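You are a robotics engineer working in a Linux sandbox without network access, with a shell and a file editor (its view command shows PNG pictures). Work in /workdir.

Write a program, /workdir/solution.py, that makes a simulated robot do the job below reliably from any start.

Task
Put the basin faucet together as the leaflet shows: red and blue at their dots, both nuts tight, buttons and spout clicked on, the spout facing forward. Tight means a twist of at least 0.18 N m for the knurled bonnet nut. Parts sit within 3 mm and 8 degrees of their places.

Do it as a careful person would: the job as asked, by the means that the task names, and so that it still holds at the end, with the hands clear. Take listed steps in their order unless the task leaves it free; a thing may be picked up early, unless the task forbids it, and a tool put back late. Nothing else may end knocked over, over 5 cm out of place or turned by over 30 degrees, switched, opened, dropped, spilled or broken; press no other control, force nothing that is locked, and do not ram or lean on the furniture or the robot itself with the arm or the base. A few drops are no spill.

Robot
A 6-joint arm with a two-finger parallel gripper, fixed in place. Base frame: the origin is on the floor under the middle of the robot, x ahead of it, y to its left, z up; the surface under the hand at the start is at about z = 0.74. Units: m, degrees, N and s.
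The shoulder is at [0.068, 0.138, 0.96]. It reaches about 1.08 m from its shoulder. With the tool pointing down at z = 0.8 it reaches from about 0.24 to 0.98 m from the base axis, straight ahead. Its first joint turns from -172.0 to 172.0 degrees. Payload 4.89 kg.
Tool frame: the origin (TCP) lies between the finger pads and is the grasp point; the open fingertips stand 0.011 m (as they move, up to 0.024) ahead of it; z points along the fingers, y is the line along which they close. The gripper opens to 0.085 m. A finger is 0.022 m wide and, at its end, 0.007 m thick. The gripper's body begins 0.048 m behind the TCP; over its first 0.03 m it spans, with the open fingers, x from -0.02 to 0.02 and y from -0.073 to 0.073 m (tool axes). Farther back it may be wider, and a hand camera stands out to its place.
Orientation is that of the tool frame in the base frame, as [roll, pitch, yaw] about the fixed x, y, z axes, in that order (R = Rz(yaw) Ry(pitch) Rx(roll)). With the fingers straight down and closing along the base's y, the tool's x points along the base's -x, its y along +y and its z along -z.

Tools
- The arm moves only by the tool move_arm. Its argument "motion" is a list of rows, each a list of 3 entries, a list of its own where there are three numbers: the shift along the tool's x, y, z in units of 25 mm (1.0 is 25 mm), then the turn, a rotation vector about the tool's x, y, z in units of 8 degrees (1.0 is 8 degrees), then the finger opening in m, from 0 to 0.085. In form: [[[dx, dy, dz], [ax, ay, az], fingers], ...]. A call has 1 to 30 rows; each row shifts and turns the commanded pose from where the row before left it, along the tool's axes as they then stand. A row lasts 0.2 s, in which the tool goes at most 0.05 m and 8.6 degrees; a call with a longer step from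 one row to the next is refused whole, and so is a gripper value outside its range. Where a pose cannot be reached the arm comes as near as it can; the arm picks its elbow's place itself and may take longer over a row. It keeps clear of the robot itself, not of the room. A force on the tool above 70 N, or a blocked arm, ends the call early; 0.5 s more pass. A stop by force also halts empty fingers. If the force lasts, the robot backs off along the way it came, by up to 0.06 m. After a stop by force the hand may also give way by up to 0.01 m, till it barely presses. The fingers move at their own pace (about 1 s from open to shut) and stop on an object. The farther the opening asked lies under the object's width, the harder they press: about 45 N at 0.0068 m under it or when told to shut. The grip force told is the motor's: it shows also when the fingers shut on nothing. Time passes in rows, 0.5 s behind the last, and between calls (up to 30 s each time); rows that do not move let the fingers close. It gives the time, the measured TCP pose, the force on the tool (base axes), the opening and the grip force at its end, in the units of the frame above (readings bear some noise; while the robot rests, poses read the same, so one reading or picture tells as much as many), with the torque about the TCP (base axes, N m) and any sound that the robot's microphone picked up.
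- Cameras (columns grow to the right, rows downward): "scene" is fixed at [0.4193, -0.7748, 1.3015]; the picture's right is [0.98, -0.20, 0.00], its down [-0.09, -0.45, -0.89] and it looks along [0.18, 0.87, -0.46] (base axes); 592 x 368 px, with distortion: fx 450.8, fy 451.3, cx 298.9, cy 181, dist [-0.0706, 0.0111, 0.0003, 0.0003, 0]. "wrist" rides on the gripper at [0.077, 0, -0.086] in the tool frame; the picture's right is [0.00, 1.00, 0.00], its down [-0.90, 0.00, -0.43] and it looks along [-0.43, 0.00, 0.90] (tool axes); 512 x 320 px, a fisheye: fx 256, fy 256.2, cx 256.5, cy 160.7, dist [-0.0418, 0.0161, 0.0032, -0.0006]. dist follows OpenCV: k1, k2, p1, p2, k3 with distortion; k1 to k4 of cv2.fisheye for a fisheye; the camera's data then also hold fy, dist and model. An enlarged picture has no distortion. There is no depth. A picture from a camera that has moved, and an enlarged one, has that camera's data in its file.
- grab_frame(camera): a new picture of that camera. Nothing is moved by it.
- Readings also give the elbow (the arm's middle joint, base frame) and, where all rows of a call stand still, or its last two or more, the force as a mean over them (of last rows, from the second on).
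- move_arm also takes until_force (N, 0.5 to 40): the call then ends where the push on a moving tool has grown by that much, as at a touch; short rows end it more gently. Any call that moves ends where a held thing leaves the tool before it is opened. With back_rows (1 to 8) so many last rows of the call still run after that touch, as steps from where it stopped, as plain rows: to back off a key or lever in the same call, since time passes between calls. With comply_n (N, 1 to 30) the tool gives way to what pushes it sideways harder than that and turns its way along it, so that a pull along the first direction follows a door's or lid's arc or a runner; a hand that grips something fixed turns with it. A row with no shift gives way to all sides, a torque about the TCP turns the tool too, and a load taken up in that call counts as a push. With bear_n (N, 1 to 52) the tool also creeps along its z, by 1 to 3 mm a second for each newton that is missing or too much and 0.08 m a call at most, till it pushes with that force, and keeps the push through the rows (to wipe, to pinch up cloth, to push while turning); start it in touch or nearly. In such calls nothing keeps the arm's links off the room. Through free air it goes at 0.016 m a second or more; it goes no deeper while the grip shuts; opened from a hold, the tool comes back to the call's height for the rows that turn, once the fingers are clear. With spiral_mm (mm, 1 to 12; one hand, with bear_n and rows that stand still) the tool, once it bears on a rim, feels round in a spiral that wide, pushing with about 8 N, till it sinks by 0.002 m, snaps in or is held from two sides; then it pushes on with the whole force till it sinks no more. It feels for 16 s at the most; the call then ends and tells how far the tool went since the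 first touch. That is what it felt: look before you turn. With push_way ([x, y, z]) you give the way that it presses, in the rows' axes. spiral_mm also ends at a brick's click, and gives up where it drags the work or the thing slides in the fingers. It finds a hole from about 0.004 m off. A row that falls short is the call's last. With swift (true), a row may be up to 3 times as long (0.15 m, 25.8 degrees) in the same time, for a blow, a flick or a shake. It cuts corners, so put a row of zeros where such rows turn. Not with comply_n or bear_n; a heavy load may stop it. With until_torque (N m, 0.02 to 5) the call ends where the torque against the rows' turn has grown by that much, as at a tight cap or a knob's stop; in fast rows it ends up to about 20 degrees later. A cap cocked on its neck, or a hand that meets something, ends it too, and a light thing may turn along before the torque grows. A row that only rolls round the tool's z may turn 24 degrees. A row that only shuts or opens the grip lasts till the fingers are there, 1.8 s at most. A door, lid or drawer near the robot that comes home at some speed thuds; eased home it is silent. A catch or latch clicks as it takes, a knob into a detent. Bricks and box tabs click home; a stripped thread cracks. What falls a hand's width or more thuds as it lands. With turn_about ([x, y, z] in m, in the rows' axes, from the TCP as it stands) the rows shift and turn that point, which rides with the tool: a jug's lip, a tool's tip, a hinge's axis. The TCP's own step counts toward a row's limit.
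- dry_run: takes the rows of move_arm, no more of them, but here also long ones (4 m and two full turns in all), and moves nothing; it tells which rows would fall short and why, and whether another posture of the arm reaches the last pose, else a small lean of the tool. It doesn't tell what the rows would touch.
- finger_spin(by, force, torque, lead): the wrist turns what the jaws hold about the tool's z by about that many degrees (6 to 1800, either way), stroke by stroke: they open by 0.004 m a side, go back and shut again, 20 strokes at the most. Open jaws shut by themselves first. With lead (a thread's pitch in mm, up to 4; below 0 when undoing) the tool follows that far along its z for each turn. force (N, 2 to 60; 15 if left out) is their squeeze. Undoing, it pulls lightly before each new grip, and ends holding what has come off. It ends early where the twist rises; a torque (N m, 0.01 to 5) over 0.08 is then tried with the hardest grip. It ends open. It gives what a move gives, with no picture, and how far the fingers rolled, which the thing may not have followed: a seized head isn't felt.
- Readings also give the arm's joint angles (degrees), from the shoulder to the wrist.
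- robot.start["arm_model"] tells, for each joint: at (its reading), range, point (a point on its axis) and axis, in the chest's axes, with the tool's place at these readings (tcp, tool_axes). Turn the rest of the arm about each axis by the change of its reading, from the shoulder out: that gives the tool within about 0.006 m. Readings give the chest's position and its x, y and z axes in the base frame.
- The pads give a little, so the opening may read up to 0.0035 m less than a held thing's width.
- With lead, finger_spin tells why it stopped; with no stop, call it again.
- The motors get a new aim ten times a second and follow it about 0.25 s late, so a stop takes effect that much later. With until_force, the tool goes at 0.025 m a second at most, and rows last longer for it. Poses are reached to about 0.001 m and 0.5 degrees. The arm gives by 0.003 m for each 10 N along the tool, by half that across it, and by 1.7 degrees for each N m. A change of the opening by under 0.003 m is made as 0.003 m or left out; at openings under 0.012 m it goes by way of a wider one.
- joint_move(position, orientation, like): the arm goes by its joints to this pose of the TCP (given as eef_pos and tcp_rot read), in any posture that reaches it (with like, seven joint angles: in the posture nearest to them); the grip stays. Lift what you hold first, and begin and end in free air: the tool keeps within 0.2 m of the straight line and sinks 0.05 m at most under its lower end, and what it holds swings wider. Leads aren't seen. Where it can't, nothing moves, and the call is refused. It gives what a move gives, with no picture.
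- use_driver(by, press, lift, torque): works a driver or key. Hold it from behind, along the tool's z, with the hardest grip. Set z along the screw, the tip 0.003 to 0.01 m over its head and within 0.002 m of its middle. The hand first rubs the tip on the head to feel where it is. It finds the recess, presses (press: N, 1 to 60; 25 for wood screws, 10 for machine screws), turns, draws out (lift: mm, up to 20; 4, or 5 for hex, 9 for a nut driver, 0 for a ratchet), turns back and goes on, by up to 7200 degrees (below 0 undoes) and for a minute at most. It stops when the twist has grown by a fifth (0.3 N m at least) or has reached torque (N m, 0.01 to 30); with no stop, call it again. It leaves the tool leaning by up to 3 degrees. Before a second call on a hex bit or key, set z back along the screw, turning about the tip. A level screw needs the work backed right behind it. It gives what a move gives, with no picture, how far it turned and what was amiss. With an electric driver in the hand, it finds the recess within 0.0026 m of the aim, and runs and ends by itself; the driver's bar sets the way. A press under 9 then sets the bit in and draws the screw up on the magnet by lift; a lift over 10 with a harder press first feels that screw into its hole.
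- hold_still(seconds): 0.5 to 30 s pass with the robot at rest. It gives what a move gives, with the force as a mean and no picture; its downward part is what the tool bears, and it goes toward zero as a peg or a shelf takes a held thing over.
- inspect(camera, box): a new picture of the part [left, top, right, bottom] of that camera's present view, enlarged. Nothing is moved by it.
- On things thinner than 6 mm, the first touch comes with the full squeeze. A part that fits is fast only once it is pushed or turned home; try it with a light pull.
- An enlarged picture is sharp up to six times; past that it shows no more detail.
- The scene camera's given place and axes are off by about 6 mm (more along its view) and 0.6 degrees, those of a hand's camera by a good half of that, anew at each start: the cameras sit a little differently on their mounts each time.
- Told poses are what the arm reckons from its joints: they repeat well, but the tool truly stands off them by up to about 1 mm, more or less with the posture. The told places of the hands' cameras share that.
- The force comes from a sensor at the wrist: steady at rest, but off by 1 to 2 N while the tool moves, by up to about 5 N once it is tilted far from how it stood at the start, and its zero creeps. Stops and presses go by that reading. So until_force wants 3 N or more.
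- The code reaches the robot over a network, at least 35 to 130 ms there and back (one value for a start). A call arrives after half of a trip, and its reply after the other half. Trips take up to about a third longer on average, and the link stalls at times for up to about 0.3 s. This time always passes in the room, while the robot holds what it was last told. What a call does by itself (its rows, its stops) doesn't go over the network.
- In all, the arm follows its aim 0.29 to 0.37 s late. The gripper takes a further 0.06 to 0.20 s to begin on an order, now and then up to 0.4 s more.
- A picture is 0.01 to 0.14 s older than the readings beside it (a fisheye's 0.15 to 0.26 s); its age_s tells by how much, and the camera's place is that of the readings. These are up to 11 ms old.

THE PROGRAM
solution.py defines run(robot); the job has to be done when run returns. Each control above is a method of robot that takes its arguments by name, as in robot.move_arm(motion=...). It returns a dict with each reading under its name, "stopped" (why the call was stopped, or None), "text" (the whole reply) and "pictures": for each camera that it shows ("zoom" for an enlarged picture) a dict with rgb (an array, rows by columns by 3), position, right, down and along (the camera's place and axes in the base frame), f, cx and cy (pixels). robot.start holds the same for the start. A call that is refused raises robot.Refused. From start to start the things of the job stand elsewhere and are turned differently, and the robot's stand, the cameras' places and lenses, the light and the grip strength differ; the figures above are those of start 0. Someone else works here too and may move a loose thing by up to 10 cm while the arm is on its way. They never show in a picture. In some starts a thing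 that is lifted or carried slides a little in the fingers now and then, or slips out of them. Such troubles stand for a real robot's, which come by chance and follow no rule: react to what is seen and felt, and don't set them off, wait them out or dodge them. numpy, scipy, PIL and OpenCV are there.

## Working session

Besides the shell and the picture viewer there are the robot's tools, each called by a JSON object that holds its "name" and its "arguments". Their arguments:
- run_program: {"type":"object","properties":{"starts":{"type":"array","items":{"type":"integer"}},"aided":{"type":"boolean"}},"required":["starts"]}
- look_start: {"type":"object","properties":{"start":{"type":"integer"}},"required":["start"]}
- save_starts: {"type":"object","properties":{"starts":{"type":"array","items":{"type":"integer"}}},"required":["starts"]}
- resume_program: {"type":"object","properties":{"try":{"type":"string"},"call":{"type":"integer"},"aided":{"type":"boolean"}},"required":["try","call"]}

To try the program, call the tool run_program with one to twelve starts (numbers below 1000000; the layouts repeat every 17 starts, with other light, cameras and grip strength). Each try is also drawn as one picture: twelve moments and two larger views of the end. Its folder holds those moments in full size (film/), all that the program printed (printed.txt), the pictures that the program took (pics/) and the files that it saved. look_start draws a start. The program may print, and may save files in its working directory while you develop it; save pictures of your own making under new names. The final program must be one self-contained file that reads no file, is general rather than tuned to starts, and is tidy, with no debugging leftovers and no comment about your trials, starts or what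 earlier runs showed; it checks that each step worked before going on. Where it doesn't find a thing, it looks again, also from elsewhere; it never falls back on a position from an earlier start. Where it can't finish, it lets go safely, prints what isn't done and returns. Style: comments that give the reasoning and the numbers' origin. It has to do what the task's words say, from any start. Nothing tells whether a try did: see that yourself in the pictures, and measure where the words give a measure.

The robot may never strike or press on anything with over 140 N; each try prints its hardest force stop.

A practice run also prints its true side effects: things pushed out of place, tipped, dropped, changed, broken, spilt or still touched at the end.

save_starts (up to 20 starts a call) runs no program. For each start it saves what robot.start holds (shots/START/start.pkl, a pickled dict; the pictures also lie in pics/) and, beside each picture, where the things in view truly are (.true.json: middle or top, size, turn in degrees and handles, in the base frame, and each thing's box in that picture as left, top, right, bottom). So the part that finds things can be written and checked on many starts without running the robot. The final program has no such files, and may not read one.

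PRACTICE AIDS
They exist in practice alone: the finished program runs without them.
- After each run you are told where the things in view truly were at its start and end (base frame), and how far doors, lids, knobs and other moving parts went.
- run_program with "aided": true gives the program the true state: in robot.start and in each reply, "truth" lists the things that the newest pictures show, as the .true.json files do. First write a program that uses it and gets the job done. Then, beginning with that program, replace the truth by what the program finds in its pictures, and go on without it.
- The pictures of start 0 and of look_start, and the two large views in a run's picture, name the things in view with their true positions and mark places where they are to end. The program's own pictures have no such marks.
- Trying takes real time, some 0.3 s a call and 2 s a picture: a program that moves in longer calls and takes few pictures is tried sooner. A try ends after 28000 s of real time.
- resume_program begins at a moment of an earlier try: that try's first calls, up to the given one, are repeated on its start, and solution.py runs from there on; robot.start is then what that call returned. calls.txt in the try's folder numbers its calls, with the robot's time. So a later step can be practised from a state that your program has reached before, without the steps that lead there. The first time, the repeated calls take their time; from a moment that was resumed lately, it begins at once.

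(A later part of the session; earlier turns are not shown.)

{"name": "run_program", "arguments": {"starts": [7], "aided": true}}

```text
start 7: the program ran to its end; ended at 1264 s after 598 calls; force stops 0; side effects: none; picture: runs/021_start7/film.png
truly, at the start (base frame, m): red valve cartridge middle [0.831, 0.28, 0.77], turned 151.0 degrees; chrome valve cover middle [0.167, 0.562, 0.76], turned 113.0 degrees; cross handle middle [0.395, 0.731, 0.748], turned -45.0 degrees; blue valve cartridge middle [0.413, 0.584, 0.77], turned -140.0 degrees; chrome valve cover middle [0.809, 0.16, 0.76], turned 43.0 degrees; cross handle middle [0.732, 0.469, 0.748], turned -40.0 degrees; black spout seal middle [0.881, 0.327, 0.744], turned 98.0 degrees; drain lift rod middle [0.506, 0.62, 0.793], turned -17.0 degrees; knurled bonnet nut middle [0.385, 0.523, 0.748], turned 30.0 degrees; red index button middle [0.463, 0.532, 0.746], turned 126.0 degrees; knurled bonnet nut middle [0.942, 0.391, 0.748], turned 57.0 degrees; blue index button middle [0.829, 0.394, 0.746], turned -141.0 degrees; faucet spout middle [0.66, 0.55, 0.753], turned -44.0 degrees
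truly, at the end (base frame, m): chrome valve cover middle [0.545, 0.453, 0.79], turned 81.0 degrees; cross handle middle [0.545, 0.453, 0.821], turned -32.0 degrees; chrome valve cover middle [0.715, 0.348, 0.79], turned 72.0 degrees; cross handle middle [0.716, 0.348, 0.821], turned -31.0 degrees; black spout seal middle [0.628, 0.395, 0.779], turned 105.0 degrees; drain lift rod middle [0.506, 0.62, 0.793], turned -17.0 degrees; red index button middle [0.545, 0.453, 0.837], turned 88.0 degrees; blue index button middle [0.716, 0.348, 0.835], turned -147.0 degrees; faucet spout middle [0.66, 0.55, 0.753], turned -44.0 degrees; spout rest middle [0.586, 0.596, 0.768], turned -17.0 degrees
6.59   4.  ] up1.00 yaw-0 err[-0.8 -0.4 -0. ]>)
1191.1 #557 p118 confirm:seal -> True <seal [880.22 326.59   4.  ] up1.00 yaw-0 err[-0.8 -0.4 -0. ]>
1191.1 #557 p118 plan:seal -> Plan(0.53 w0.049 work [ 0.    0.   24.82] z[ 0.  0. -1.]) 
            fit close_on (0.785,<seal [880.21 327.76   4.  ] up1.00 yaw-0 err[-0.8  0.8 -0. ]>)
1205.1 #561 p119  feel:7 -> False tip 3.3 F[ 0.2 -0.9  1. ] w0.0492  
1206.8 #562 p119 close_on:seal ->  [-0.11  0.   25.  ] axis[  0.    0.  -57.3] <seal [880.14 326.55   4.  ] up1.00 yaw0 err[-0.9 -0.4 -0. ]>
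1210.0 #563 p119 feel:14 -> False held@[251.95  68.39  49.6 ] F[-0.4 -0.6 -0.2] w0.0228  
1216.0 #566 p120 check_held: -> 0.532 [ 0.42  0.05 25.02] axis[  0.46   0.01 -57.3 ] <seal [626.5  395.64  75.38] up1.00 yaw-1 err[-0.5  0.6  0.4]>
1218.3 #568 p120 feel:4 -> False held@[ 0.01 -6.68 62.89] F[-0.3  0.   0.9] w0.0228  
1223.5 #574 p120 settle_on: ->  held@[ 0.19 -5.63 62.99] F[-0.5 -0.3  0.4] w0.0228  
1224.4 #575 p120 feel:3 -> False held@[ 0.27 -5.58 60.39] F[-0.7 -0.2  1.5] w0.0228  
1233.8 #585 p120 settle_on: ->  tip 76.3 F[-0.2 -0.1  0.5] w0.0216  
1235.5 #586 p120 feel:5 -> True tip 63.1 F[ 0.2 -0.1  0.8] w0.0216 stopped in row 6: the force on the tool changed by as much as was asked; the commanded pose now lies on the row's line, as f
1238.8 #587 p120 bear:20 -> False tip 41.8 F[-4.8 -1.9 18. ] w0.0216  
            !! move_arm None stopped in row 1: the held thing left the tool; the commanded pose is now the measured one
The seal: the part left the fingers.
1244.4 #590 p120  feel:12 -> False tip 91.9 F[-0.3 -0.3 -0.6] w0.0312  
1244.4 #590 p120 recover:seal ->  tip 91.9 F[-0.3 -0.3 -0.6] w0.0312  
The seal: no place to look from.
1249.3 #592 p120  feel:12 -> False tip 142.1 F[-0.2 -0.7  0.7] w0.0412  
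1249.3 #592 p120 recover:seal ->  tip 142.1 F[-0.2 -0.7  0.7] w0.0412  
The seal: no place to look from.
1254.0 #594 p120  feel:12 -> False tip 193.2 F[0.1 0.7 0.3] w0.0512  
1254.0 #594 p120 recover:seal ->  tip 193.2 F[0.1 0.7 0.3] w0.0512  
The seal: no place to look from.
1258.6 #596 p120  feel:12 -> False tip 245.0 F[-0.3 -0.5 -0.2] w0.0612  
1258.6 #596 p120 recover:seal ->  tip 245.0 F[-0.3 -0.5 -0.2] w0.0612  
The seal: no place to look from.
1263.5 #598 p120  feel:12 -> False tip 296.7 F[ 0.1  0.3 -0.1] w0.0712  
1263.5 #598 p120 recover:seal ->  tip 296.7 F[ 0.1  0.3 -0.1] w0.0712  
Stopped: the seal could not be put on. Not done: spout, lift rod, seal
END mounted 10 t 1263.5 calls 598 pics 120 cpu 118
```

```bash
cd /workdir; wc -l src/*.py dev/*.py; cat src/a_geometry.py src/b_things.py
```

```text
   262 src/a_geometry.py
   122 src/b_things.py
     3 src/build.py
   229 src/c_vision.py
   223 src/d_search.py
   189 src/e_arm.py
    97 src/f_world.py
   194 src/g_scout.py
   190 src/h_hands.py
   247 src/i_job.py
    98 dev/arm1.py
    59 dev/lib0.py
  1753 dev/sol.py
   107 dev/tail.py
    24 dev/vis0.py
  3797 total
"""Assemble the basin faucet of the leaflet with one arm and its hand camera.

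Every thing is modelled by a few cylinders and boxes. The models are fitted to
pictures to find the things, to see how a part lies in the fingers and to check
that it sits; the same models keep the hand clear of what it must not touch.

Poses are 4 x 4 matrices in the robot's base frame, in metres. The sizes of the
things are in millimetres, measured in enlarged pictures and with the gripper.
"""
import functools
import itertools
from collections import namedtuple

import cv2
import numpy as np
from scipy.spatial import cKDTree
from scipy.spatial.transform import Rotation

MM = 0.001
TABLE = 0.74  # height of the work surface, as the task gives it
X, Y, Z = np.eye(3)


class Setback(Exception):
    """A step went wrong in a way that a fresh look and another try may mend."""


# ---------------------------------------------------------------- geometry

def unit(v):
    return v / (np.linalg.norm(v, axis=-1, keepdims=True) + 1e-12)


def pose(rotation=np.eye(3), position=(0, 0, 0)):
    matrix = np.eye(4)
    matrix[:3, :3], matrix[:3, 3] = rotation, position
    return matrix


def shift(vector):
    return pose(position=vector)


def twist(motion):
    """The pose for six numbers: a shift, then a rotation vector in radians."""
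    return pose(cv2.Rodrigues(np.array(motion[3:], float))[0], motion[:3])


def turn(axis, degrees):
    return twist(np.r_[0, 0, 0, axis * np.radians(degrees)])


def untwist(matrix):
    return np.r_[matrix[:3, 3], Rotation.from_matrix(matrix[:3, :3]).as_rotvec()]


def inverse(matrix):
    return pose(matrix[:3, :3].T, -matrix[:3, :3].T @ matrix[:3, 3])


def carry(matrix, points):
    return points @ matrix[:3, :3].T + matrix[:3, 3]


def angle(a, b):
    return np.degrees(np.arccos(np.clip(unit(a) @ unit(b), -1, 1)))


def heading(vector):
    return np.degrees(np.arctan2(vector[1], vector[0]))


def axes_along(z):
    """Right-handed axes whose third is z."""
    x = unit(np.cross(Y if abs(z[1]) < 0.9 else X, z))
    return np.column_stack([x, np.cross(z, x), z])


def spaced(low, high, step):
    """Evenly spread values at most step apart that keep off both ends."""
    count = max(1, int(np.ceil((high - low) / step)))
    return low + (np.arange(count) + 0.5) * (high - low) / count


def circle(radius, step):
    """Unit vectors round the z axis, about step apart on a circle of that radius."""
    turns = spaced(0, 2 * np.pi, min(step / radius, np.pi / 4))
    return np.column_stack([np.cos(turns), np.sin(turns), 0 * turns])


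# ------------------------------------------------------------------ solids

# What a pixel may show, as bits. Chrome counts as grey where it mirrors the
# ceiling or the walls; elsewhere it takes on the colour of the table.
GREEN, GREY, WOOD, BRASS, RED, BLUE, BLACK = (1 << bit for bit in range(7))

# radii is None for a box, else the radius at the lower and the upper end; rims
# tells which ends show an edge; bore is the radius of a hole along the axis.
Solid = namedtuple("Solid", "frame half paint radii rims bore")


def bar(start, end, radius, paint, taper=0, rims=(0, 1), bore=0):
    """A cylinder, or with taper a cone that widens by so much, between two points."""
    start, end = np.array(start) * MM, np.array(end) * MM
    frame = pose(axes_along(unit(end - start)), (start + end) / 2)
    radii = np.array([radius, radius + taper]) * MM
    half = [radii.mean(), radii.mean(), np.linalg.norm(end - start) / 2]
    return Solid(frame, half, paint, radii, rims, bore * MM)


def drum(radius, low, high, paint, at=(0, 0), **details):
    return bar((*at, low), (*at, high), radius, paint, **details)


def box(xs, ys, zs, paint, rims=(0, 1)):
    low, high = np.sort([xs, ys, zs]).T * MM
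    return Solid(shift((low + high) / 2), (high - low) / 2, paint, None, rims, 0)


def creases(solid, step):
    """Yield points on a solid's sharp edges, and the edges' directions there."""
    for end in solid.rims:
        height = Z * solid.half[2] * (2 * end - 1)
        if solid.radii is not None:
            for radius in filter(None, (solid.radii[end], solid.bore)):
                out = circle(radius, step)
                yield out * radius + height, np.cross(Z, out)
            continue
        for axis, side in itertools.product((0, 1), (-1, 1)):
            way, out = np.eye(3)[axis], np.eye(3)[1 - axis] * side
            along = spaced(-solid.half[axis], solid.half[axis], step)[:, None]
            yield along * way + out * solid.half + height, 0 * along + way
    if solid.radii is None and len(solid.rims) == 2:
        along = spaced(-solid.half[2], solid.half[2], step)[:, None]
        for corner in itertools.product((-1, 1), (-1, 1), (0,)):
            yield along * Z + solid.half * corner, 0 * along + Z


def skin(solid, step=3 * MM):
    """Points all over a solid's surface."""
    ticks = [np.linspace(-h, h, int(2 * h / step) + 2) for h in solid.half]
    grid = np.stack(np.meshgrid(*ticks), -1).reshape(-1, 3)
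    grid = grid[np.isclose(abs(grid), solid.half).any(1)]
    if solid.radii is not None:
        radius = np.interp(grid[:, 2], ticks[2][[0, -1]], solid.radii)
        reach = np.hypot(grid[:, 0], grid[:, 1]) + 1e-9
        side = np.isclose(abs(grid[:, :2]), solid.half[0]).any(1)
        grid[:, :2] *= np.where(side | (reach > radius), radius / reach, 1)[:, None]
    return carry(solid.frame, grid)


class Shape:
    """A union of solids in its own frame; grain is the spacing of its samples."""

    def __init__(self, solids, grain=1.5):
        self.solids, self.grain = solids, grain * MM
        self.axes = np.array([s.frame[:3, :3] for s in solids])
        self.centres = np.array([s.frame[:3, 3] for s in solids])
        self.half = np.array([s.half for s in solids])
        self.round = np.array([s.radii is not None for s in solids])
        self.paint = np.array([s.paint for s in solids])
        self.bore = np.array([s.bore for s in solids])
        signs = np.array(list(itertools.product((-1, 1), repeat=3)))
        self.corners = np.vstack([carry(s.frame, signs * s.half) for s in solids])
        self.middle = (self.corners.min(0) + self.corners.max(0)) / 2
        self.radius = np.linalg.norm(self.corners - self.middle, axis=1).max()

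    def skin(self):
        return np.vstack([skin(s) for s in self.solids])

    def creases(self):
        return [(carry(s.frame, points), ways @ s.frame[:3, :3].T)
                for s in self.solids for points, ways in creases(s, self.grain)]

    def edges(self, eye):
        """Points and directions of the creases and of the outline as seen from eye."""
        found = list(self.creases)
        for solid in self.solids:
            if solid.radii is None:
                continue
            x, y, z = carry(inverse(solid.frame), eye)
            slope = np.diff(solid.radii)[0] / (2 * solid.half[2])
            # The outline of a cone is where its tangent plane holds the eye.
            cosine = (solid.half[0] + slope * z) / np.hypot(x, y)
            if abs(cosine) >= 1:
                continue
            along = spaced(-solid.half[2], solid.half[2], self.grain)[:, None]
            for side in np.arctan2(y, x) + np.arccos(cosine) * np.array([-1, 1]):
                out = np.array([np.cos(side), np.sin(side), 0])
                way = Z + slope * out
                found.append((carry(solid.frame, out * solid.half[0] + along * way),
                              0 * along + solid.frame[:3, :3] @ unit(way)))
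        return found

    def distance(self, points):
        """How far each point lies outside the shape (inside: below zero)."""
        local = abs((points - self.centres[:, None]) @ self.axes)
        flat = local[self.round]
        flat[..., 0], flat[..., 1] = np.hypot(flat[..., 0], flat[..., 1]), 0
        local[self.round] = flat
        over = local - self.half[:, None]
        outside = np.linalg.norm(np.maximum(over, 0), axis=-1)
        return (outside + np.minimum(over.max(-1), 0)).min(0)

    def cast(self, eye, rays, grow=0.0):
        """How far each ray goes till it meets the grown shape (inf: never), and which solid."""
        start = (eye - self.centres[:, None]) @ self.axes
        way = rays @ self.axes + 1e-12
        half = np.maximum(self.half[:, None] + grow, 1e-5)
        middle, spread = -start / way, half / abs(way)
        # For a cylinder one circle takes the place of the two pairs of side planes.
        o, d = start[self.round, :, :2], way[self.round, :, :2]
        speed = (d * d).sum(-1, keepdims=True)
        nearest = -(o * d).sum(-1, keepdims=True) / speed
        room = half[self.round, :, :1] ** 2 - ((o + nearest * d) ** 2).sum(-1, keepdims=True)
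        middle[self.round, :, :2] = nearest
        spread[self.round, :, :2] = np.sign(room) * np.sqrt(abs(room) / speed)
        enter, leave = (middle - spread).max(-1), (middle + spread).min(-1)
        depth = np.where((enter < leave) & (enter > 0), enter, np.inf)
        return depth.min(0), depth.argmin(0)

    def surface(self, points, solid):
        """The normals at points on these solids, and whether each lies in a bore."""
        local = np.einsum("ni,nij->nj", points - self.centres[solid], self.axes[solid])
        face = (abs(local) - self.half[solid]).argmax(1)
        reach = np.hypot(local[:, 0], local[:, 1])
        normals = np.eye(3)[face] * np.sign(local)
        side = self.round[solid] & (reach > self.half[solid, 0] - 1e-6)
        normals[side] = unit(local[side] * [1, 1, 0])
        return np.einsum("nij,nj->ni", self.axes[solid], normals), reach < self.bore[solid]


class Body(namedtuple("Body", "shape pose")):
    """A shape at a place."""

    def at(self, place):
        return Body(self.shape, place)

    def middle(self):
        return carry(self.pose, self.shape.middle)

    def skin(self):
        return carry(self.pose, self.shape.skin)

    def distance(self, points):
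        return self.shape.distance(carry(inverse(self.pose), points))

    def cast(self, eye, rays, grow=0.0):
        return self.shape.cast(carry(inverse(self.pose), eye), rays @ self.pose[:3, :3], grow)


def first_hit(bodies, eye, rays, grow):
    """How far each ray goes till it meets one of the bodies."""
    depth = np.full(len(rays), np.inf)
    for body in bodies:
        aside = np.linalg.norm(np.cross(body.middle() - eye, rays), axis=1)
        near = aside < body.shape.radius + grow
        if near.any():
            depth[near] = np.minimum(depth[near], body.cast(eye, rays[near], grow)[0])
    return depth


# -------------------------------------------------------------- the things
# Each part has its origin in the middle of its foot and z along its axis.

# A line in a part on which both pads can bear, the part's width across it, and
# the steps in degrees in which the closing direction can go round that line.
Hold = namedtuple("Hold", "start end width step")


class Part(Shape):
    """A piece of the kit.

    mark is the paint by which it is first noticed and the size of that patch;
    period is the turn about z after which it is the same again (0: it is round);
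    fingertips is their height on it in the working grip, from above on the first hold.
    """

    def __init__(self, solids, mark, period, holds, fingertips, grain=1):
        super().__init__(solids, grain)
        self.mark, self.size, self.period, self.fingertips = mark[0], mark[1] * MM, period, fingertips * MM
        self.holds = [Hold(np.array(a) * MM, np.array(b) * MM, width * MM, step) for a, b, width, step in holds]


def upright_hold(low, high, width, step=15):
    return (0, 0, low), (0, 0, high), width, step


def bevelled(radius, low, high, bevel, paint, rims=(0, 1), at=(0, 0), bore=0, underbore=0):
    """A cylinder whose upper edge is cut off at 45 degrees, with the holes in its top and its foot."""
    return [drum(radius, low, high - bevel, paint, at, rims=rims, bore=underbore),
            drum(radius, high - bevel, high, paint, at, taper=-bevel, rims=(1,), bore=bore)]


def cartridge(colour):
    """A body with a coloured band, a neck, a square stem for the handle and a pin for the button."""
    solids = [drum(9.9, 0, 4.3, 0, rims=(0,)), drum(9.9, 4.3, 16.2, colour), drum(9.9, 16.2, 20.7, BRASS, rims=(1,)),
              *bevelled(7, 20.7, 37.1, 1.3, BRASS), box((-4.4, 4.4), (-4.4, 4.4), (37.1, 52.3), BRASS),
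              *bevelled(2.9, 52.3, 60, 1.5, BRASS)]
    return Part(solids, (BRASS, 16), 90, [upright_hold(38, 52, 8.8, 90), upright_hold(1, 20, 19.8)], 39)


def handle():
    """A square hub with a square hole and four arms that end in knobs."""
    solids = [box((-10.3, 10.3), (-10.3, 10.3), (0, 15.4), GREY)._replace(bore=5.5 * MM),
              box((-5, 5), (-5, 5), (14, 15.4), 0, rims=(1,))]
    for way in (X, Y, -X, -Y):
        a, b, c, d, e = (reach * way + 8 * Z for reach in (10, 20.3, 23, 25.5, 28.4))
        solids += [bar(a, b, 3.6, GREY, rims=()), bar(b, c, 3.4, GREY, taper=2.1, rims=()),
                   bar(c, d, 5.5, GREY), bar(d, e, 5.5, GREY, taper=-3, rims=(1,))]
    return Part(solids, (GREY, 40), 90, [upright_hold(5.5, 10.5, 56.8, 90)], 2)


def spout():
    """A tube that rises from its socket, runs 100 mm along x and turns down to the nozzle."""
    quarter = np.linspace(0, np.pi / 2, 5)
    line = ([(0, 0, 27.8)] + [(26.5 - 26.5 * np.cos(a), 0, 63.5 + 26.5 * np.sin(a)) for a in quarter]
            + [(84 + 16 * np.sin(a), 0, 74 + 16 * np.cos(a)) for a in quarter] + [(100, 0, 57.1)])
    solids = [*bevelled(15.2, 0, 27.8, 3.3, GREY, underbore=11.6), drum(12.3, 45.3, 57.1, GREY, at=(100, 0)),
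              *(bar(a, b, 11.5, GREY, rims=()) for a, b in zip(line, line[1:]))]
    holds = [upright_hold(32, 68, 23, 180), upright_hold(32, 68, 23), ((24, 0, 90), (86, 0, 90), 23, 15)]
    return Part(solids, (GREY, 23), 360, holds, 60, grain=2)


# The base has x from the left socket to the right one and its front at -y.
SOCKETS = ((-100, 0), (100, 0))
DOTS = ((-100, -38), (100, -38))
POST, GUIDE = (0, -6), (0, 27)


def base():
    solids = [box((-150, 150), (-44.5, 44.5), (0, 20), WOOD, rims=()),
              box((-128, 128), (-30, 36), (20, 30), GREY, rims=()),
              box((-172, 172), (-11, 11), (0, 6), 0, rims=()),
              drum(16, 30, 34, 0, at=POST, rims=()), *bevelled(9, 34, 60, 2, BRASS, at=POST, rims=(1,)),
              drum(6.7, 30, 53.6, 0, at=GUIDE, rims=(1,))]
    for socket, dot in zip(SOCKETS, DOTS):
        solids += [*bevelled(14.3, 30, 54.4, 0.9, BRASS, rims=(), at=socket, bore=12),
                   drum(4.6, 20, 21, RED | BLUE, at=dot, rims=(1,))]
    return Shape(solids, grain=1)


BASE = base()
HOLDER = (-83.5, 0)  # where the lift rod stands on the spout rest
REST = Shape([box((-94.6, 94.6), (-29.8, 29.8), (0, 11.5), WOOD),
              box((27.8, 57), (-21.8, 21.8), (11.5, 55.2), WOOD, rims=(1,)),
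              drum(8.1, 11.5, 32, GREY, at=HOLDER, rims=(1,)), drum(9.1, 11.5, 29.5, GREY, at=(-55.5, 0), rims=(1,))],
             grain=3)
CARTRIDGE = {colour: cartridge(colour) for colour in (RED, BLUE)}
BUTTON = {colour: Part(bevelled(9, 0, 10.8, 2.1, colour), (colour, 18), 0, [upright_hold(0, 8.7, 18)], 2)
          for colour in (RED, BLUE)}
NUT = Part([drum(17.7, 0, 12, BRASS, rims=(0,), bore=14.5), drum(17.7, 12, 15.4, BRASS, rims=(1,), bore=7.6)],
           (BRASS, 36), 0, [upright_hold(0, 15.4, 36.4)], 3, grain=1.5)
COVER = Part(bevelled(21.9, 0, 40.2, 2, GREY, bore=7.7, underbore=19.5), (GREY, 40), 0,
             [upright_hold(0, 38, 43.7)], 22, grain=1.5)
HANDLE = handle()
SEAL = Part([drum(15.5, 0, 8, BLACK, bore=9.5)], (BLACK, 30), 0, [upright_hold(0, 8, 31)], 1.5)
SPOUT = spout()
SPAN = np.array([0.05, 0, 0.09])  # the middle of the spout's level run
ROD = Part([drum(2.3, 0, 67, GREY, rims=(0,)), *bevelled(6.9, 67, 81.3, 2.2, GREY)], (GREY, 14), 0,
           [upright_hold(67, 79, 13.7)], 64)

# Large things come first: once found, they explain patches that small ones might be taken for.
KIT = {"spout": SPOUT, "lift rod": ROD, "hot cover": COVER, "cold cover": COVER, "hot nut": NUT, "cold nut": NUT,
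       "hot cartridge": CARTRIDGE[RED], "cold cartridge": CARTRIDGE[BLUE], "hot button": BUTTON[RED],
       "cold button": BUTTON[BLUE], "seal": SEAL, "hot handle": HANDLE, "cold handle": HANDLE}


def fingertip(width):
    """How far the fingertips stand ahead of the TCP; they swing on links 57 mm long."""
    return 0.011 + 0.94 * (np.sqrt(0.0571 ** 2 - (width / 2 - 0.0049) ** 2) - 0.043)


@functools.lru_cache
def gripper(width):
    """The gripper in the tool frame: two fingers, two knuckles, palm, coupling, camera and wrist."""
    half, tip = width / 2 / MM, fingertip(width) / MM
    span = max(half + 31, 64)
    return Shape([*(box((-11, 11), (side * half, side * (half + 7.5)), (tip - 37, tip), 0) for side in (-1, 1)),
                  *(box((-14, 14), (side * half, side * (half + 22)), (tip - 50, tip - 36), 0) for side in (-1, 1)),
                  box((-20, 20), (-span, span), (-100, tip - 50), 0), drum(42, -150, -70, 0),
                  box((30, 105), (-22, 22), (-135, -72), 0), drum(45, -290, -150, 0)])
```

```bash
cd /workdir; cat src/c_vision.py src/d_search.py
```

```text
# ------------------------------------------------------------------ vision

# Where each paint lies in the plane of log(red / green) and log(blue / green),
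# counted from the table's own colour so that the light's cast drops out. Light
# and shade stretch each paint from a point to a line.
PAINT_LINES = {GREEN: ((-0.15, 0.02), (0.02, 0)), GREY: ((0.02, 0.21), (0.25, 0.02)),
               WOOD: ((0.38, -0.1), (0.56, -0.4)), BRASS: ((0.22, -0.45), (0.5, -1.4)),
               RED: ((0.95, 0), (1.5, 0)), BLUE: ((-0.2, 0.45), (-0.6, 0.66))}


def tones(rgb, blur):
    """Log brightness and the two log colour ratios of each pixel."""
    logs = np.log(cv2.GaussianBlur(rgb.astype(np.float32), (0, 0), blur) + 4)
    return np.dstack([logs.mean(2), logs[..., 0] - logs[..., 1], logs[..., 2] - logs[..., 1]])


def table_colour(pictures):
    """The colour ratios of the table: the most common among the greenish pixels."""
    ratios = np.vstack([tones(p["rgb"], 1)[::4, ::4, 1:].reshape(-1, 2) for p in pictures])
    ratios = ratios[(ratios < -0.04).all(1)]
    colour = np.median(ratios, 0)
    for _ in range(4):
        colour = ratios[np.linalg.norm(ratios - colour, axis=1) < 0.06].mean(0)
    return colour


def camera_pose(picture):
    axes = np.column_stack([picture[key] for key in ("right", "down", "along")])
    return pose(Rotation.from_matrix(axes).as_matrix(), picture["position"])


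class Lens:
    """What the pictures of the hand camera share: its error of mounting and its colour cast."""

    def __init__(self, green):
        self.mount, self.green = np.eye(4), green


class View:
    """An enlarged picture, which is a plain pinhole picture, with the hand that shows in it."""

    def __init__(self, picture, lens, tool, width):
        self.told, self.lens = camera_pose(picture), lens
        self.f, self.centre = picture["f"], np.array([picture["cx"], picture["cy"]])
        self.size = np.array(picture["rgb"].shape[1::-1])
        self.hand = Body(Shape(gripper(width).solids[:-2]), tool)
        # Chrome often differs from the table in colour alone, so colour counts double.
        self.tones = tones(picture["rgb"], 0.8) * np.float32([1, 2, 2])
        smooth = tones(picture["rgb"], 1.1)
        ratios, gaps = smooth[..., 1:] - np.float32(lens.green), []
        for a, b in np.float32(list(PAINT_LINES.values())):
            share = np.clip((ratios - a) @ (b - a) / ((b - a) @ (b - a)), 0, 1)
            gaps.append(np.linalg.norm(ratios - a - share[..., None] * (b - a), axis=2))
        self.paint = np.uint8(list(PAINT_LINES))[np.argmin(gaps, 0)]
        # Black rubber is about a third as bright as the table; what is tinged green may be mere shadow.
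        green = self.paint == GREEN
        level = np.median(smooth[green, 0] if green.any() else smooth[..., 0])
        self.paint[(self.paint & (GREEN | GREY) > 0) & (smooth[..., 0] < level - 0.55 - 0.15 * green)] |= BLACK
        coarse = np.stack(np.meshgrid(*(spaced(0, size, 6) for size in self.size)), -1)
        depth = self.hand.cast(self.eye, self.rays(coarse.reshape(-1, 2)), 1.5 * MM)[0]
        hidden = np.uint8(np.isfinite(depth)).reshape(coarse.shape[:2])
        self.paint[cv2.resize(hidden, self.size, interpolation=cv2.INTER_NEAREST) > 0] = 0

    @property
    def pose(self):
        return self.told @ self.lens.mount

    @property
    def eye(self):
        return self.pose[:3, 3]

    def pixels(self, points):
        local = carry(inverse(self.pose), points)
        return self.centre + self.f * local[..., :2] / np.maximum(local[..., 2:], 1e-3)

    def rays(self, pixels):
        return unit(np.c_[(pixels - self.centre) / self.f, np.ones(len(pixels))]) @ self.pose[:3, :3].T

    def within(self, pixels):
        return ((pixels >= 1) & (pixels <= self.size - 2)).all(-1)

    def shows(self, points, others):
        """Which points lie in the picture, clear of the hand and of the other bodies."""
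        rays = points - self.eye
        depth = first_hit([self.hand, *others], self.eye, unit(rays), 1 * MM)
        return self.within(self.pixels(points)) & (depth > np.linalg.norm(rays, axis=1) - 2 * MM)

    def paint_at(self, points):
        """The paint bits that the picture shows at these points; 0 outside it or behind the hand."""
        pixels = self.pixels(points)
        column, row = np.moveaxis(np.clip(pixels + 0.5, 0, self.size - 1).astype(int), -1, 0)
        return self.paint[row, column] * self.within(pixels)


def paint_template(view, body, others):
    """Points on a body and on the table round it, with the paints that they should show."""
    eye, middle, shape = view.eye, body.middle(), body.shape
    step = max(shape.grain, shape.radius / 40)
    ticks = spaced(-shape.radius - 4 * step, shape.radius + 4 * step, step)
    grid = np.stack(np.meshgrid(ticks, ticks, [0]), -1).reshape(-1, 3)
    rays = unit(middle + grid @ axes_along(unit(middle - eye)).T - eye)
    depth, solid = body.cast(eye, rays)
    hit = np.isfinite(depth)
    points = eye + rays[hit] * depth[hit, None]
    normals, hollow = shape.surface(carry(inverse(body.pose), points), solid[hit])
    normals = normals @ body.pose[:3, :3].T
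    mirrored = rays[hit, 2] - 2 * (rays[hit] * normals).sum(1) * normals[:, 2]
    paints = shape.paint[solid[hit]]
    telling = (paints > 0) & ~hollow & ((paints != GREY) | (mirrored > 0.2)) & view.shows(points, others)
    gap = cv2.distanceTransform(np.uint8(~hit).reshape(len(ticks), -1), cv2.DIST_L2, 3).ravel()
    rim = rays[(gap > 1.5) & (gap < 3.5)]
    rim = eye + rim[np.isinf(first_hit(others, eye, rim, 2 * MM))] * np.linalg.norm(middle - eye)
    return np.vstack([points[telling], rim]), np.r_[paints[telling], np.full(len(rim), GREEN)]


def paint_match(views, body, others, shifts=np.zeros((1, 3))):
    """How well the colours fit the body, from 0 to 1, for each of these shifts of it.

    Every paint of the body has to fit, however little there is of it, and so has
    the table round it: the result is the geometric mean over them. A paint that
    can't be seen at all counts against the body, unseen table doesn't.
    """
    groups = [GREEN, *sorted(set(body.shape.paint) - {0})]
    good, count = np.ones((len(groups), len(shifts))), np.full((len(groups), len(shifts)), 4.0)
    good[0] = 4
    for view in views:
        points, paints = paint_template(view, body, others)
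        for index, paint in enumerate(groups):
            some = points[paints == paint]
            seen = view.paint_at(some[::len(some) // 80 + 1, None] + shifts)
            weight = len(some) / max(1, len(seen))
            count[index] += weight * (seen > 0).sum(0)
            good[index] += weight * (seen & paint > 0).sum(0)
    return np.exp(np.log(good / count).mean(0))


def edge_samples(view, body, others, reach):
    """The body's visible edges and the steps of tone that the picture shows across them.

    Returns the points, the direction across each, and for each a row of offsets
    up to reach with the strength (0 to 1) of a step at that offset.
    """
    eye = view.eye
    found = body.shape.edges(carry(inverse(body.pose), eye))
    points = carry(body.pose, np.vstack([points for points, _ in found]))
    ways = np.vstack([ways for _, ways in found]) @ body.pose[:3, :3].T
    rays, depth = unit(points - eye), np.linalg.norm(points - eye, axis=1)
    across = np.cross(ways, rays)
    keep = ((np.linalg.norm(across, axis=1) > 0.3) & view.shows(points, others)
            & (body.cast(eye, rays, -0.4 * MM)[0] > depth - 1 * MM))
    points, ways, across = points[keep], ways[keep], unit(across[keep])
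    if not keep.any():
        return points, across, np.zeros((0, 1)), np.zeros((0, 1))
    step = max(depth.mean() / view.f, reach / 14)
    offsets = np.arange(-round(reach / step) - 2, round(reach / step) + 3) * step
    # Three rows side by side along the edge: steps that run another way wash out.
    profile = 0
    for along in (-0.7 * MM, 0, 0.7 * MM):
        row = (points + along * ways)[:, None] + offsets[:, None] * across[:, None]
        profile += cv2.remap(view.tones, np.float32(view.pixels(row)), None, cv2.INTER_LINEAR,
                             borderMode=cv2.BORDER_REPLICATE) / 3
    rise = np.linalg.norm(profile[:, 2:] - profile[:, :-2], axis=2)
    left, peak, right = rise[:, :-2], rise[:, 1:-1], rise[:, 2:]
    summit = (peak > left) & (peak >= right)
    between = summit * (left - right) / np.minimum(2 * (left - 2 * peak + right), -1e-6)
    # A step of 0.08, some four times the grain of a poor picture, counts half.
    return points, across, offsets[2:-2] + between * step, summit * peak ** 2 / (peak ** 2 + 0.08 ** 2)


def edge_match(views, body, others):
    """The share of the body's visible edges that the pictures bear out."""
    support = [[]]
    for view in views:
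        _, _, offsets, strength = edge_samples(view, body, others, 1.5 * MM)
        spread = np.hypot(0.3 * MM, 0.7 * np.linalg.norm(body.middle() - view.eye) / view.f)
        support.append((strength * np.exp(-0.5 * (offsets / spread) ** 2)).max(1))
    return np.concatenate(support).sum() / (sum(map(len, support)) + 10)


def freedom(shifts, turns, axes=np.eye(3)):
    """The ways in which a fit may move a body: how far (mm, degrees) along and about these axes."""
    scales = np.r_[np.multiply(shifts, MM), np.radians(turns)]
    return (np.kron(np.eye(2), axes) * scales)[:, scales > 0]


ON_TABLE = freedom((5, 5, 0), (0, 0, 10))
ANY_WAY = freedom((5, 5, 5), (10, 10, 10))


def fit(views, body, others, free, reach, calibrate=False):
    """Move the body, by about reach at most, till its edges lie on those of the pictures.

    Chrome and threads show many false edges. So each point is drawn to all steps
    near it, the less the farther they are, and that nearness narrows round by round.
    With calibrate the camera's mounting is fitted too; it is off by about 3 mm
    and 0.3 degrees.
    """
    if not views:
        return body
    lens = views[0].lens
    mount_free = freedom((3, 3, 3), (0.4, 0.4, 0.4))[:, :6 * calibrate]
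    last = np.hypot(0.15 * MM, 0.6 * np.mean([np.linalg.norm(body.middle() - v.eye) / v.f for v in views]))
    total = np.zeros(free.shape[1] + mount_free.shape[1])
    for spreads in np.geomspace(max(reach / 2, last), last, 16).reshape(4, 4):
        middle, rows = body.middle(), []
        for view in views:
            points, across, offsets, strength = edge_samples(view, body, others, 2.5 * spreads[0])
            moved = np.c_[across, np.cross(points - middle, across)] @ free
            local, normal = carry(inverse(view.pose), points), across @ view.pose[:3, :3]
            slopes = np.c_[moved, -np.c_[normal, np.cross(local, normal)] @ mount_free]
            rows.append((slopes, offsets, strength))
        change = 0 * total
        for spread in spreads:
            # The points' errors are far from independent, so each counts a tenth
            # against the wish to move no farther than free suggests.
            matrix, vector = np.eye(len(total)), -total
            for slopes, offsets, strength in rows:
                pull = strength * np.exp(-0.5 * ((offsets - (slopes @ change)[:, None]) / spread) ** 2)
                pull *= 0.1 / spread ** 2 / (pull.sum(1, keepdims=True) + 0.2)
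                matrix += slopes.T * pull.sum(1) @ slopes
                vector = vector + slopes.T @ (pull * offsets).sum(1)
            change = np.linalg.solve(matrix, vector)
        total += change
        own, mount = np.split(change, [free.shape[1]])
        body = body.at(shift(middle) @ twist(free @ own) @ shift(-middle) @ body.pose)
        lens.mount = lens.mount @ twist(mount_free @ mount)
    return body


# ------------------------------------------------------------ finding things

CELL = 4 * MM  # the maps of the table have cells this wide


def square(centre, reach, step=CELL):
    """A level grid of points round a centre, as rows by columns by 3."""
    ticks = np.arange(-round(reach / step), round(reach / step) + 1) * step
    return centre + np.stack(np.meshgrid(ticks, ticks, [0]), -1)[:, :, 0]


def disc(diameter):
    cells = int(diameter / CELL) | 1
    return cv2.getStructuringElement(cv2.MORPH_ELLIPSE, (cells, cells))


def paint_share(views, points, paint):
    """For each point, the share of the views that show this paint there."""
    seen = np.array([view.paint_at(points) for view in views])
    return np.float32((seen & paint > 0).sum(0) / ((seen > 0).sum(0) + 0.5))


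def footprint(bodies, grid, margin):
    """Which cells of a grid lie under the bodies, or within margin of that."""
    mask = np.zeros(grid.shape[:2], np.uint8)
    for body in bodies:
        for solid in body.shape.corners.reshape(-1, 8, 3):
            cells = (carry(body.pose, solid) - grid[0, 0])[:, :2] / CELL
            cv2.fillConvexPoly(mask, cv2.convexHull(np.int32(cells.round())), 1)
    return cv2.dilate(mask, disc(2 * margin)) > 0


def peaks(score, grid, apart, count):
    """The best points of a map that lie so far apart, down to a quarter of the very best."""
    score, found = score.copy(), []
    least = max(score.max() / 4, 0.02)
    while len(found) < count and score.max() > least:
        found.append(grid[np.unravel_index(score.argmax(), score.shape)])
        score[np.linalg.norm(grid - found[-1], axis=-1) < apart] = 0
    return found


def patches(views, grid, paint, size, allowed, count):
    """Where patches of a paint, about size across, lie on the grid's level."""
    share = paint_share(views, grid, paint) * allowed
    inner, outer = (cv2.GaussianBlur(share, (0, 0), factor * size / CELL) for factor in (0.3, 1))
    return peaks((inner - outer) * allowed, grid, 0.8 * size, count)


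def best_views(views, point, count=5):
    """The views that show a point, those that show it largest first."""
    showing = [view for view in views if view.paint_at(point)]
    return sorted(showing, key=lambda view: np.linalg.norm(point - view.eye) / view.f)[:count]


def best_shift(views, body, others, shifts):
    """The body at the shift where the colours fit best, and how well they do."""
    scores = paint_match(views, body, others, shifts)
    # The top is flat where colour can't tell, so take the middle of it.
    top = shifts[scores > 0.99 * scores.max()].mean(0)
    return scores.max(), body.at(shift(top) @ body.pose)


def resting(shape, attitude, point, floor=TABLE):
    """The shape in that attitude with its middle over a point and its lowest spot on the floor."""
    middle, lowest = carry(attitude, shape.middle), carry(attitude, shape.skin)[:, 2].min()
    return Body(shape, shift([point[0] - middle[0], point[1] - middle[1], floor - lowest]) @ attitude)


def search(views, shape, spots, attitudes, reach, others):
    """Try the attitudes at each spot and up to reach from it; the results, best first."""
    shifts = square(np.zeros(3), reach, max(reach / 10, 1.5 * MM)).reshape(-1, 3)
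    found = [best_shift(best_views(views, spot), resting(shape, attitude, spot), others, shifts)
             for spot in spots for attitude in attitudes]
    return sorted(found, key=lambda result: -result[0])


def yaws(span, step):
    return [turn(Z, degrees) for degrees in np.arange(0, span, step)]


def quality(views, body, others):
    """How well the pictures bear a body out, by colours and edges together; 0 to 1."""
    return np.sqrt(paint_match(views, body, others)[0] * edge_match(views, body, others))


# A thing that is where the model has it scores 0.55 to 0.85; look-alikes stay under 0.5.
LIKELY, SURE = 0.45, 0.62


def best_fit(views, guesses, others, free, reach):
    """Fit each guess; the quality and the body of the best."""
    fitted = [fit(views, guess, others, free, reach) for guess in guesses]
    return max(((quality(views, body, others), body) for body in fitted), key=lambda result: result[0],
               default=(0, None))


def upright(body):
    return body.pose[2, 2] > np.cos(np.radians(12))


def refit(views, guesses, others, reach=3 * MM):
    """Like best_fit for guesses of one attitude; what stands flat on the table is kept so."""
    flat = abs(guesses[0].pose[2, 2]) > 0.9999 and abs(guesses[0].skin()[:, 2].min() - TABLE) < 0.1 * MM
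    return best_fit(views, guesses, others, ON_TABLE if flat else ANY_WAY, reach)


def fallen_attitudes(part):
    """How a part may have come to rest other than upright, in groups that are tried as one."""
    lying = [yaw @ turn(Y, 90) for yaw in yaws(360, 20)]
    if part in (HANDLE, SEAL):  # too flat to stand on edge, and the same on both sides
        return []
    return [lying] if part is ROD else [lying, [turn(X, 180)]]


def find_part(views, part, spots, others, fallen):
    """The quality and the body of the best fit of a small part at any of the spots."""
    standing = [] if part is ROD else [yaws(part.period or 1, 15)]
    found = [(0, None)]
    for spot, attitudes in itertools.product(spots, standing + fallen_attitudes(part) * fallen):
        near = best_views(views, spot)
        guesses = search(near, part, [spot], attitudes, max(0.012, 0.8 * part.radius * fallen), others)
        # Colour tells little about the turn of a square stem, so the edges have to choose among several.
        if guesses[0][0] > 0.25:
            found.append(refit(near, [body for _, body in guesses[:3:2] + guesses[1::3][:2]], others))
    return max(found, key=lambda result: result[0])


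def find_rest(views, table, others):
    spots = patches(views, table.grid + 0.012 * Z, WOOD, 0.08, table.top & ~footprint(others, table.grid, 0.01), 2)
    guesses = search(views, REST, spots, yaws(360, 15), 0.06, others)
    return best_fit(views, [body for _, body in guesses[:3]], others, ON_TABLE, 0.01)


def base_guess(views, table):
    """The base, from two patches of brass on wood that lie as far apart as its sockets."""
    wood = cv2.blur(paint_share(views, table.grid + 0.02 * Z, WOOD), (25, 25)) > 0.1
    spots = patches(views, table.grid + 0.045 * Z, BRASS, 0.026, table.top & wood, 12)
    found = [result for left, right in itertools.permutations(spots, 2)
             if abs(np.linalg.norm(right - left) - (SOCKETS[1][0] - SOCKETS[0][0]) * MM) < 0.02
             for result in search(views, BASE, [(left + right) / 2],
                                  [turn(Z, heading(right - left) + more) for more in (-3, 0, 3)], 0.012, [])]
    return max(found, key=lambda result: result[0], default=(0, None))


def grey_streaks(views, points, others):
    """For each point of a lattice, the share of the views that show a narrow grey streak there."""
    grey, seen = np.zeros((2, *points.shape[:3]), np.float32)
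    for view in views:
        # Grey areas much wider than the tube are the leaflet, the plate or a cover; they tell nothing.
        size = int(0.034 * view.f / np.linalg.norm(points.mean((0, 1, 2)) - view.eye)) | 1
        dull = np.float32((view.paint & GREY > 0) | (view.paint == 0))
        kernel = cv2.getStructuringElement(cv2.MORPH_ELLIPSE, (size + 8, size + 8))
        telling = (cv2.dilate(np.uint8(cv2.blur(dull, (size, size)) > 0.85), kernel) == 0) & (view.paint > 0)
        # The streak lies on the tube's upper side, some 5 mm over its axis.
        pixels = np.float32(view.pixels(points + 5 * MM * Z)).reshape(-1, points.shape[2], 2)
        for total, layer in ((grey, dull * telling), (seen, np.float32(telling))):
            layer = cv2.GaussianBlur(layer, (0, 0), size / 10)
            total += cv2.remap(layer, pixels, None, cv2.INTER_LINEAR).reshape(total.shape)
    volume = grey / np.maximum(seen, 3)
    for body in others:
        near = np.linalg.norm(points - body.middle(), axis=-1) < body.shape.radius
        volume[near] *= body.distance(points[near]) > 5 * MM
    return volume


def spout_guesses(views, table, centre, others, count):
    """Poses of the spout, which may lie any way up, in which its tube runs through grey streaks."""
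    points = square(np.r_[centre[:2], TABLE], 0.22) + np.arange(0, 0.14, CELL)[:, None, None, None] * Z
    # A streak that under a third of the views show counts against a pose; the table does so firmly.
    volume = grey_streaks(views, points, others) * table.at(table.top, points) - 0.3
    volume[:2] = -1
    stretches = [(s.frame, spaced(-s.half[2], s.half[2], 0.012)) for s in SPOUT.solids if s.half[2] > 3 * MM]
    axis = np.vstack([carry(frame, along[:, None] * Z) for frame, along in stretches] + [[0, 0, 0], [0.1, 0, 0.045]])
    ways = np.vstack([0 * along[:, None] + frame[:3, 2] for frame, along in stretches] + [-Z, -Z])

    def score(rotations, places):
        cells = ((axis - SPAN) @ rotations.swapaxes(-1, -2) + places[..., None, :] - points[0, 0, 0]) / CELL
        column, row, level = np.moveaxis(np.clip(cells + 0.5, 0, np.array(volume.shape[::-1]) - 1).astype(int), -1, 0)
        # Upright stretches mirror the table and tell nothing; the two end faces show when they face up.
        rise = rotations[..., 2, :] @ ways.T
        weights = np.c_[1.05 - rise[:, :-2] ** 2, 2 * np.maximum(rise[:, -2:], 0)]
        afloat = np.maximum(level.min(-1) * CELL - 0.025, 0)
        return (weights * volume[level, row, column]).sum(-1) - 200 * afloat

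    # Try many turns about the likeliest points, then let the best of them climb.
    spots = peaks(volume + 0.3, points, 0.012, 60)
    if not spots:
        return []
    random = np.random.default_rng(0)
    turns = Rotation.random(6000, random).as_matrix()
    rotations = np.vstack([turns[np.argsort(-score(turns, spot))[:10]] for spot in spots])
    places = np.repeat(spots, 10, axis=0)
    scores = score(rotations, places)
    for size in np.geomspace(1, 0.15, 200):
        nudges = random.normal(0, size, (len(places), 6))
        tried = Rotation.from_rotvec(0.15 * nudges[:, :3]).as_matrix() @ rotations, places + 5 * MM * nudges[:, 3:]
        new = score(*tried)
        better = new > scores
        rotations[better], places[better], scores[better] = tried[0][better], tried[1][better], new[better]
    guesses = []
    for index in np.argsort(-scores):
        place = pose(rotations[index], places[index]) @ shift(-SPAN)
        if len(guesses) < count and all(abs(carry(place, axis) - carry(g.pose, axis)).max() > 0.012 for g in guesses):
            guesses.append(Body(SPOUT, place))
    return guesses


def find_spout(views, table, centre, others):
    """The quality and the body of the best fit of the spout near a point."""
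    found = best_fit(views, spout_guesses(views, table, centre, others, 10), others, ANY_WAY, 6 * MM)
    if found[1] is None or found[0] > SURE:
        return found
    # Of a standing spout only the level run shows as a streak, so try every way to hang the rest from that.
    guesses = []
    for flip, swing in itertools.product((0, 180), range(0, 360, 10)):
        guess = found[1].at(found[1].pose @ shift(SPAN) @ turn(Z, flip) @ turn(X, swing) @ shift(-SPAN))
        skin = guess.skin()[::7]
        if abs(skin[:, 2].min() - TABLE) < 0.02 and min(body.distance(skin).min() for body in others) > -0.01:
            guesses.append(fit(views, guess, others, ANY_WAY, 12 * MM))
    return best_fit(views, [found[1], *guesses], others, ANY_WAY, 4 * MM)
```

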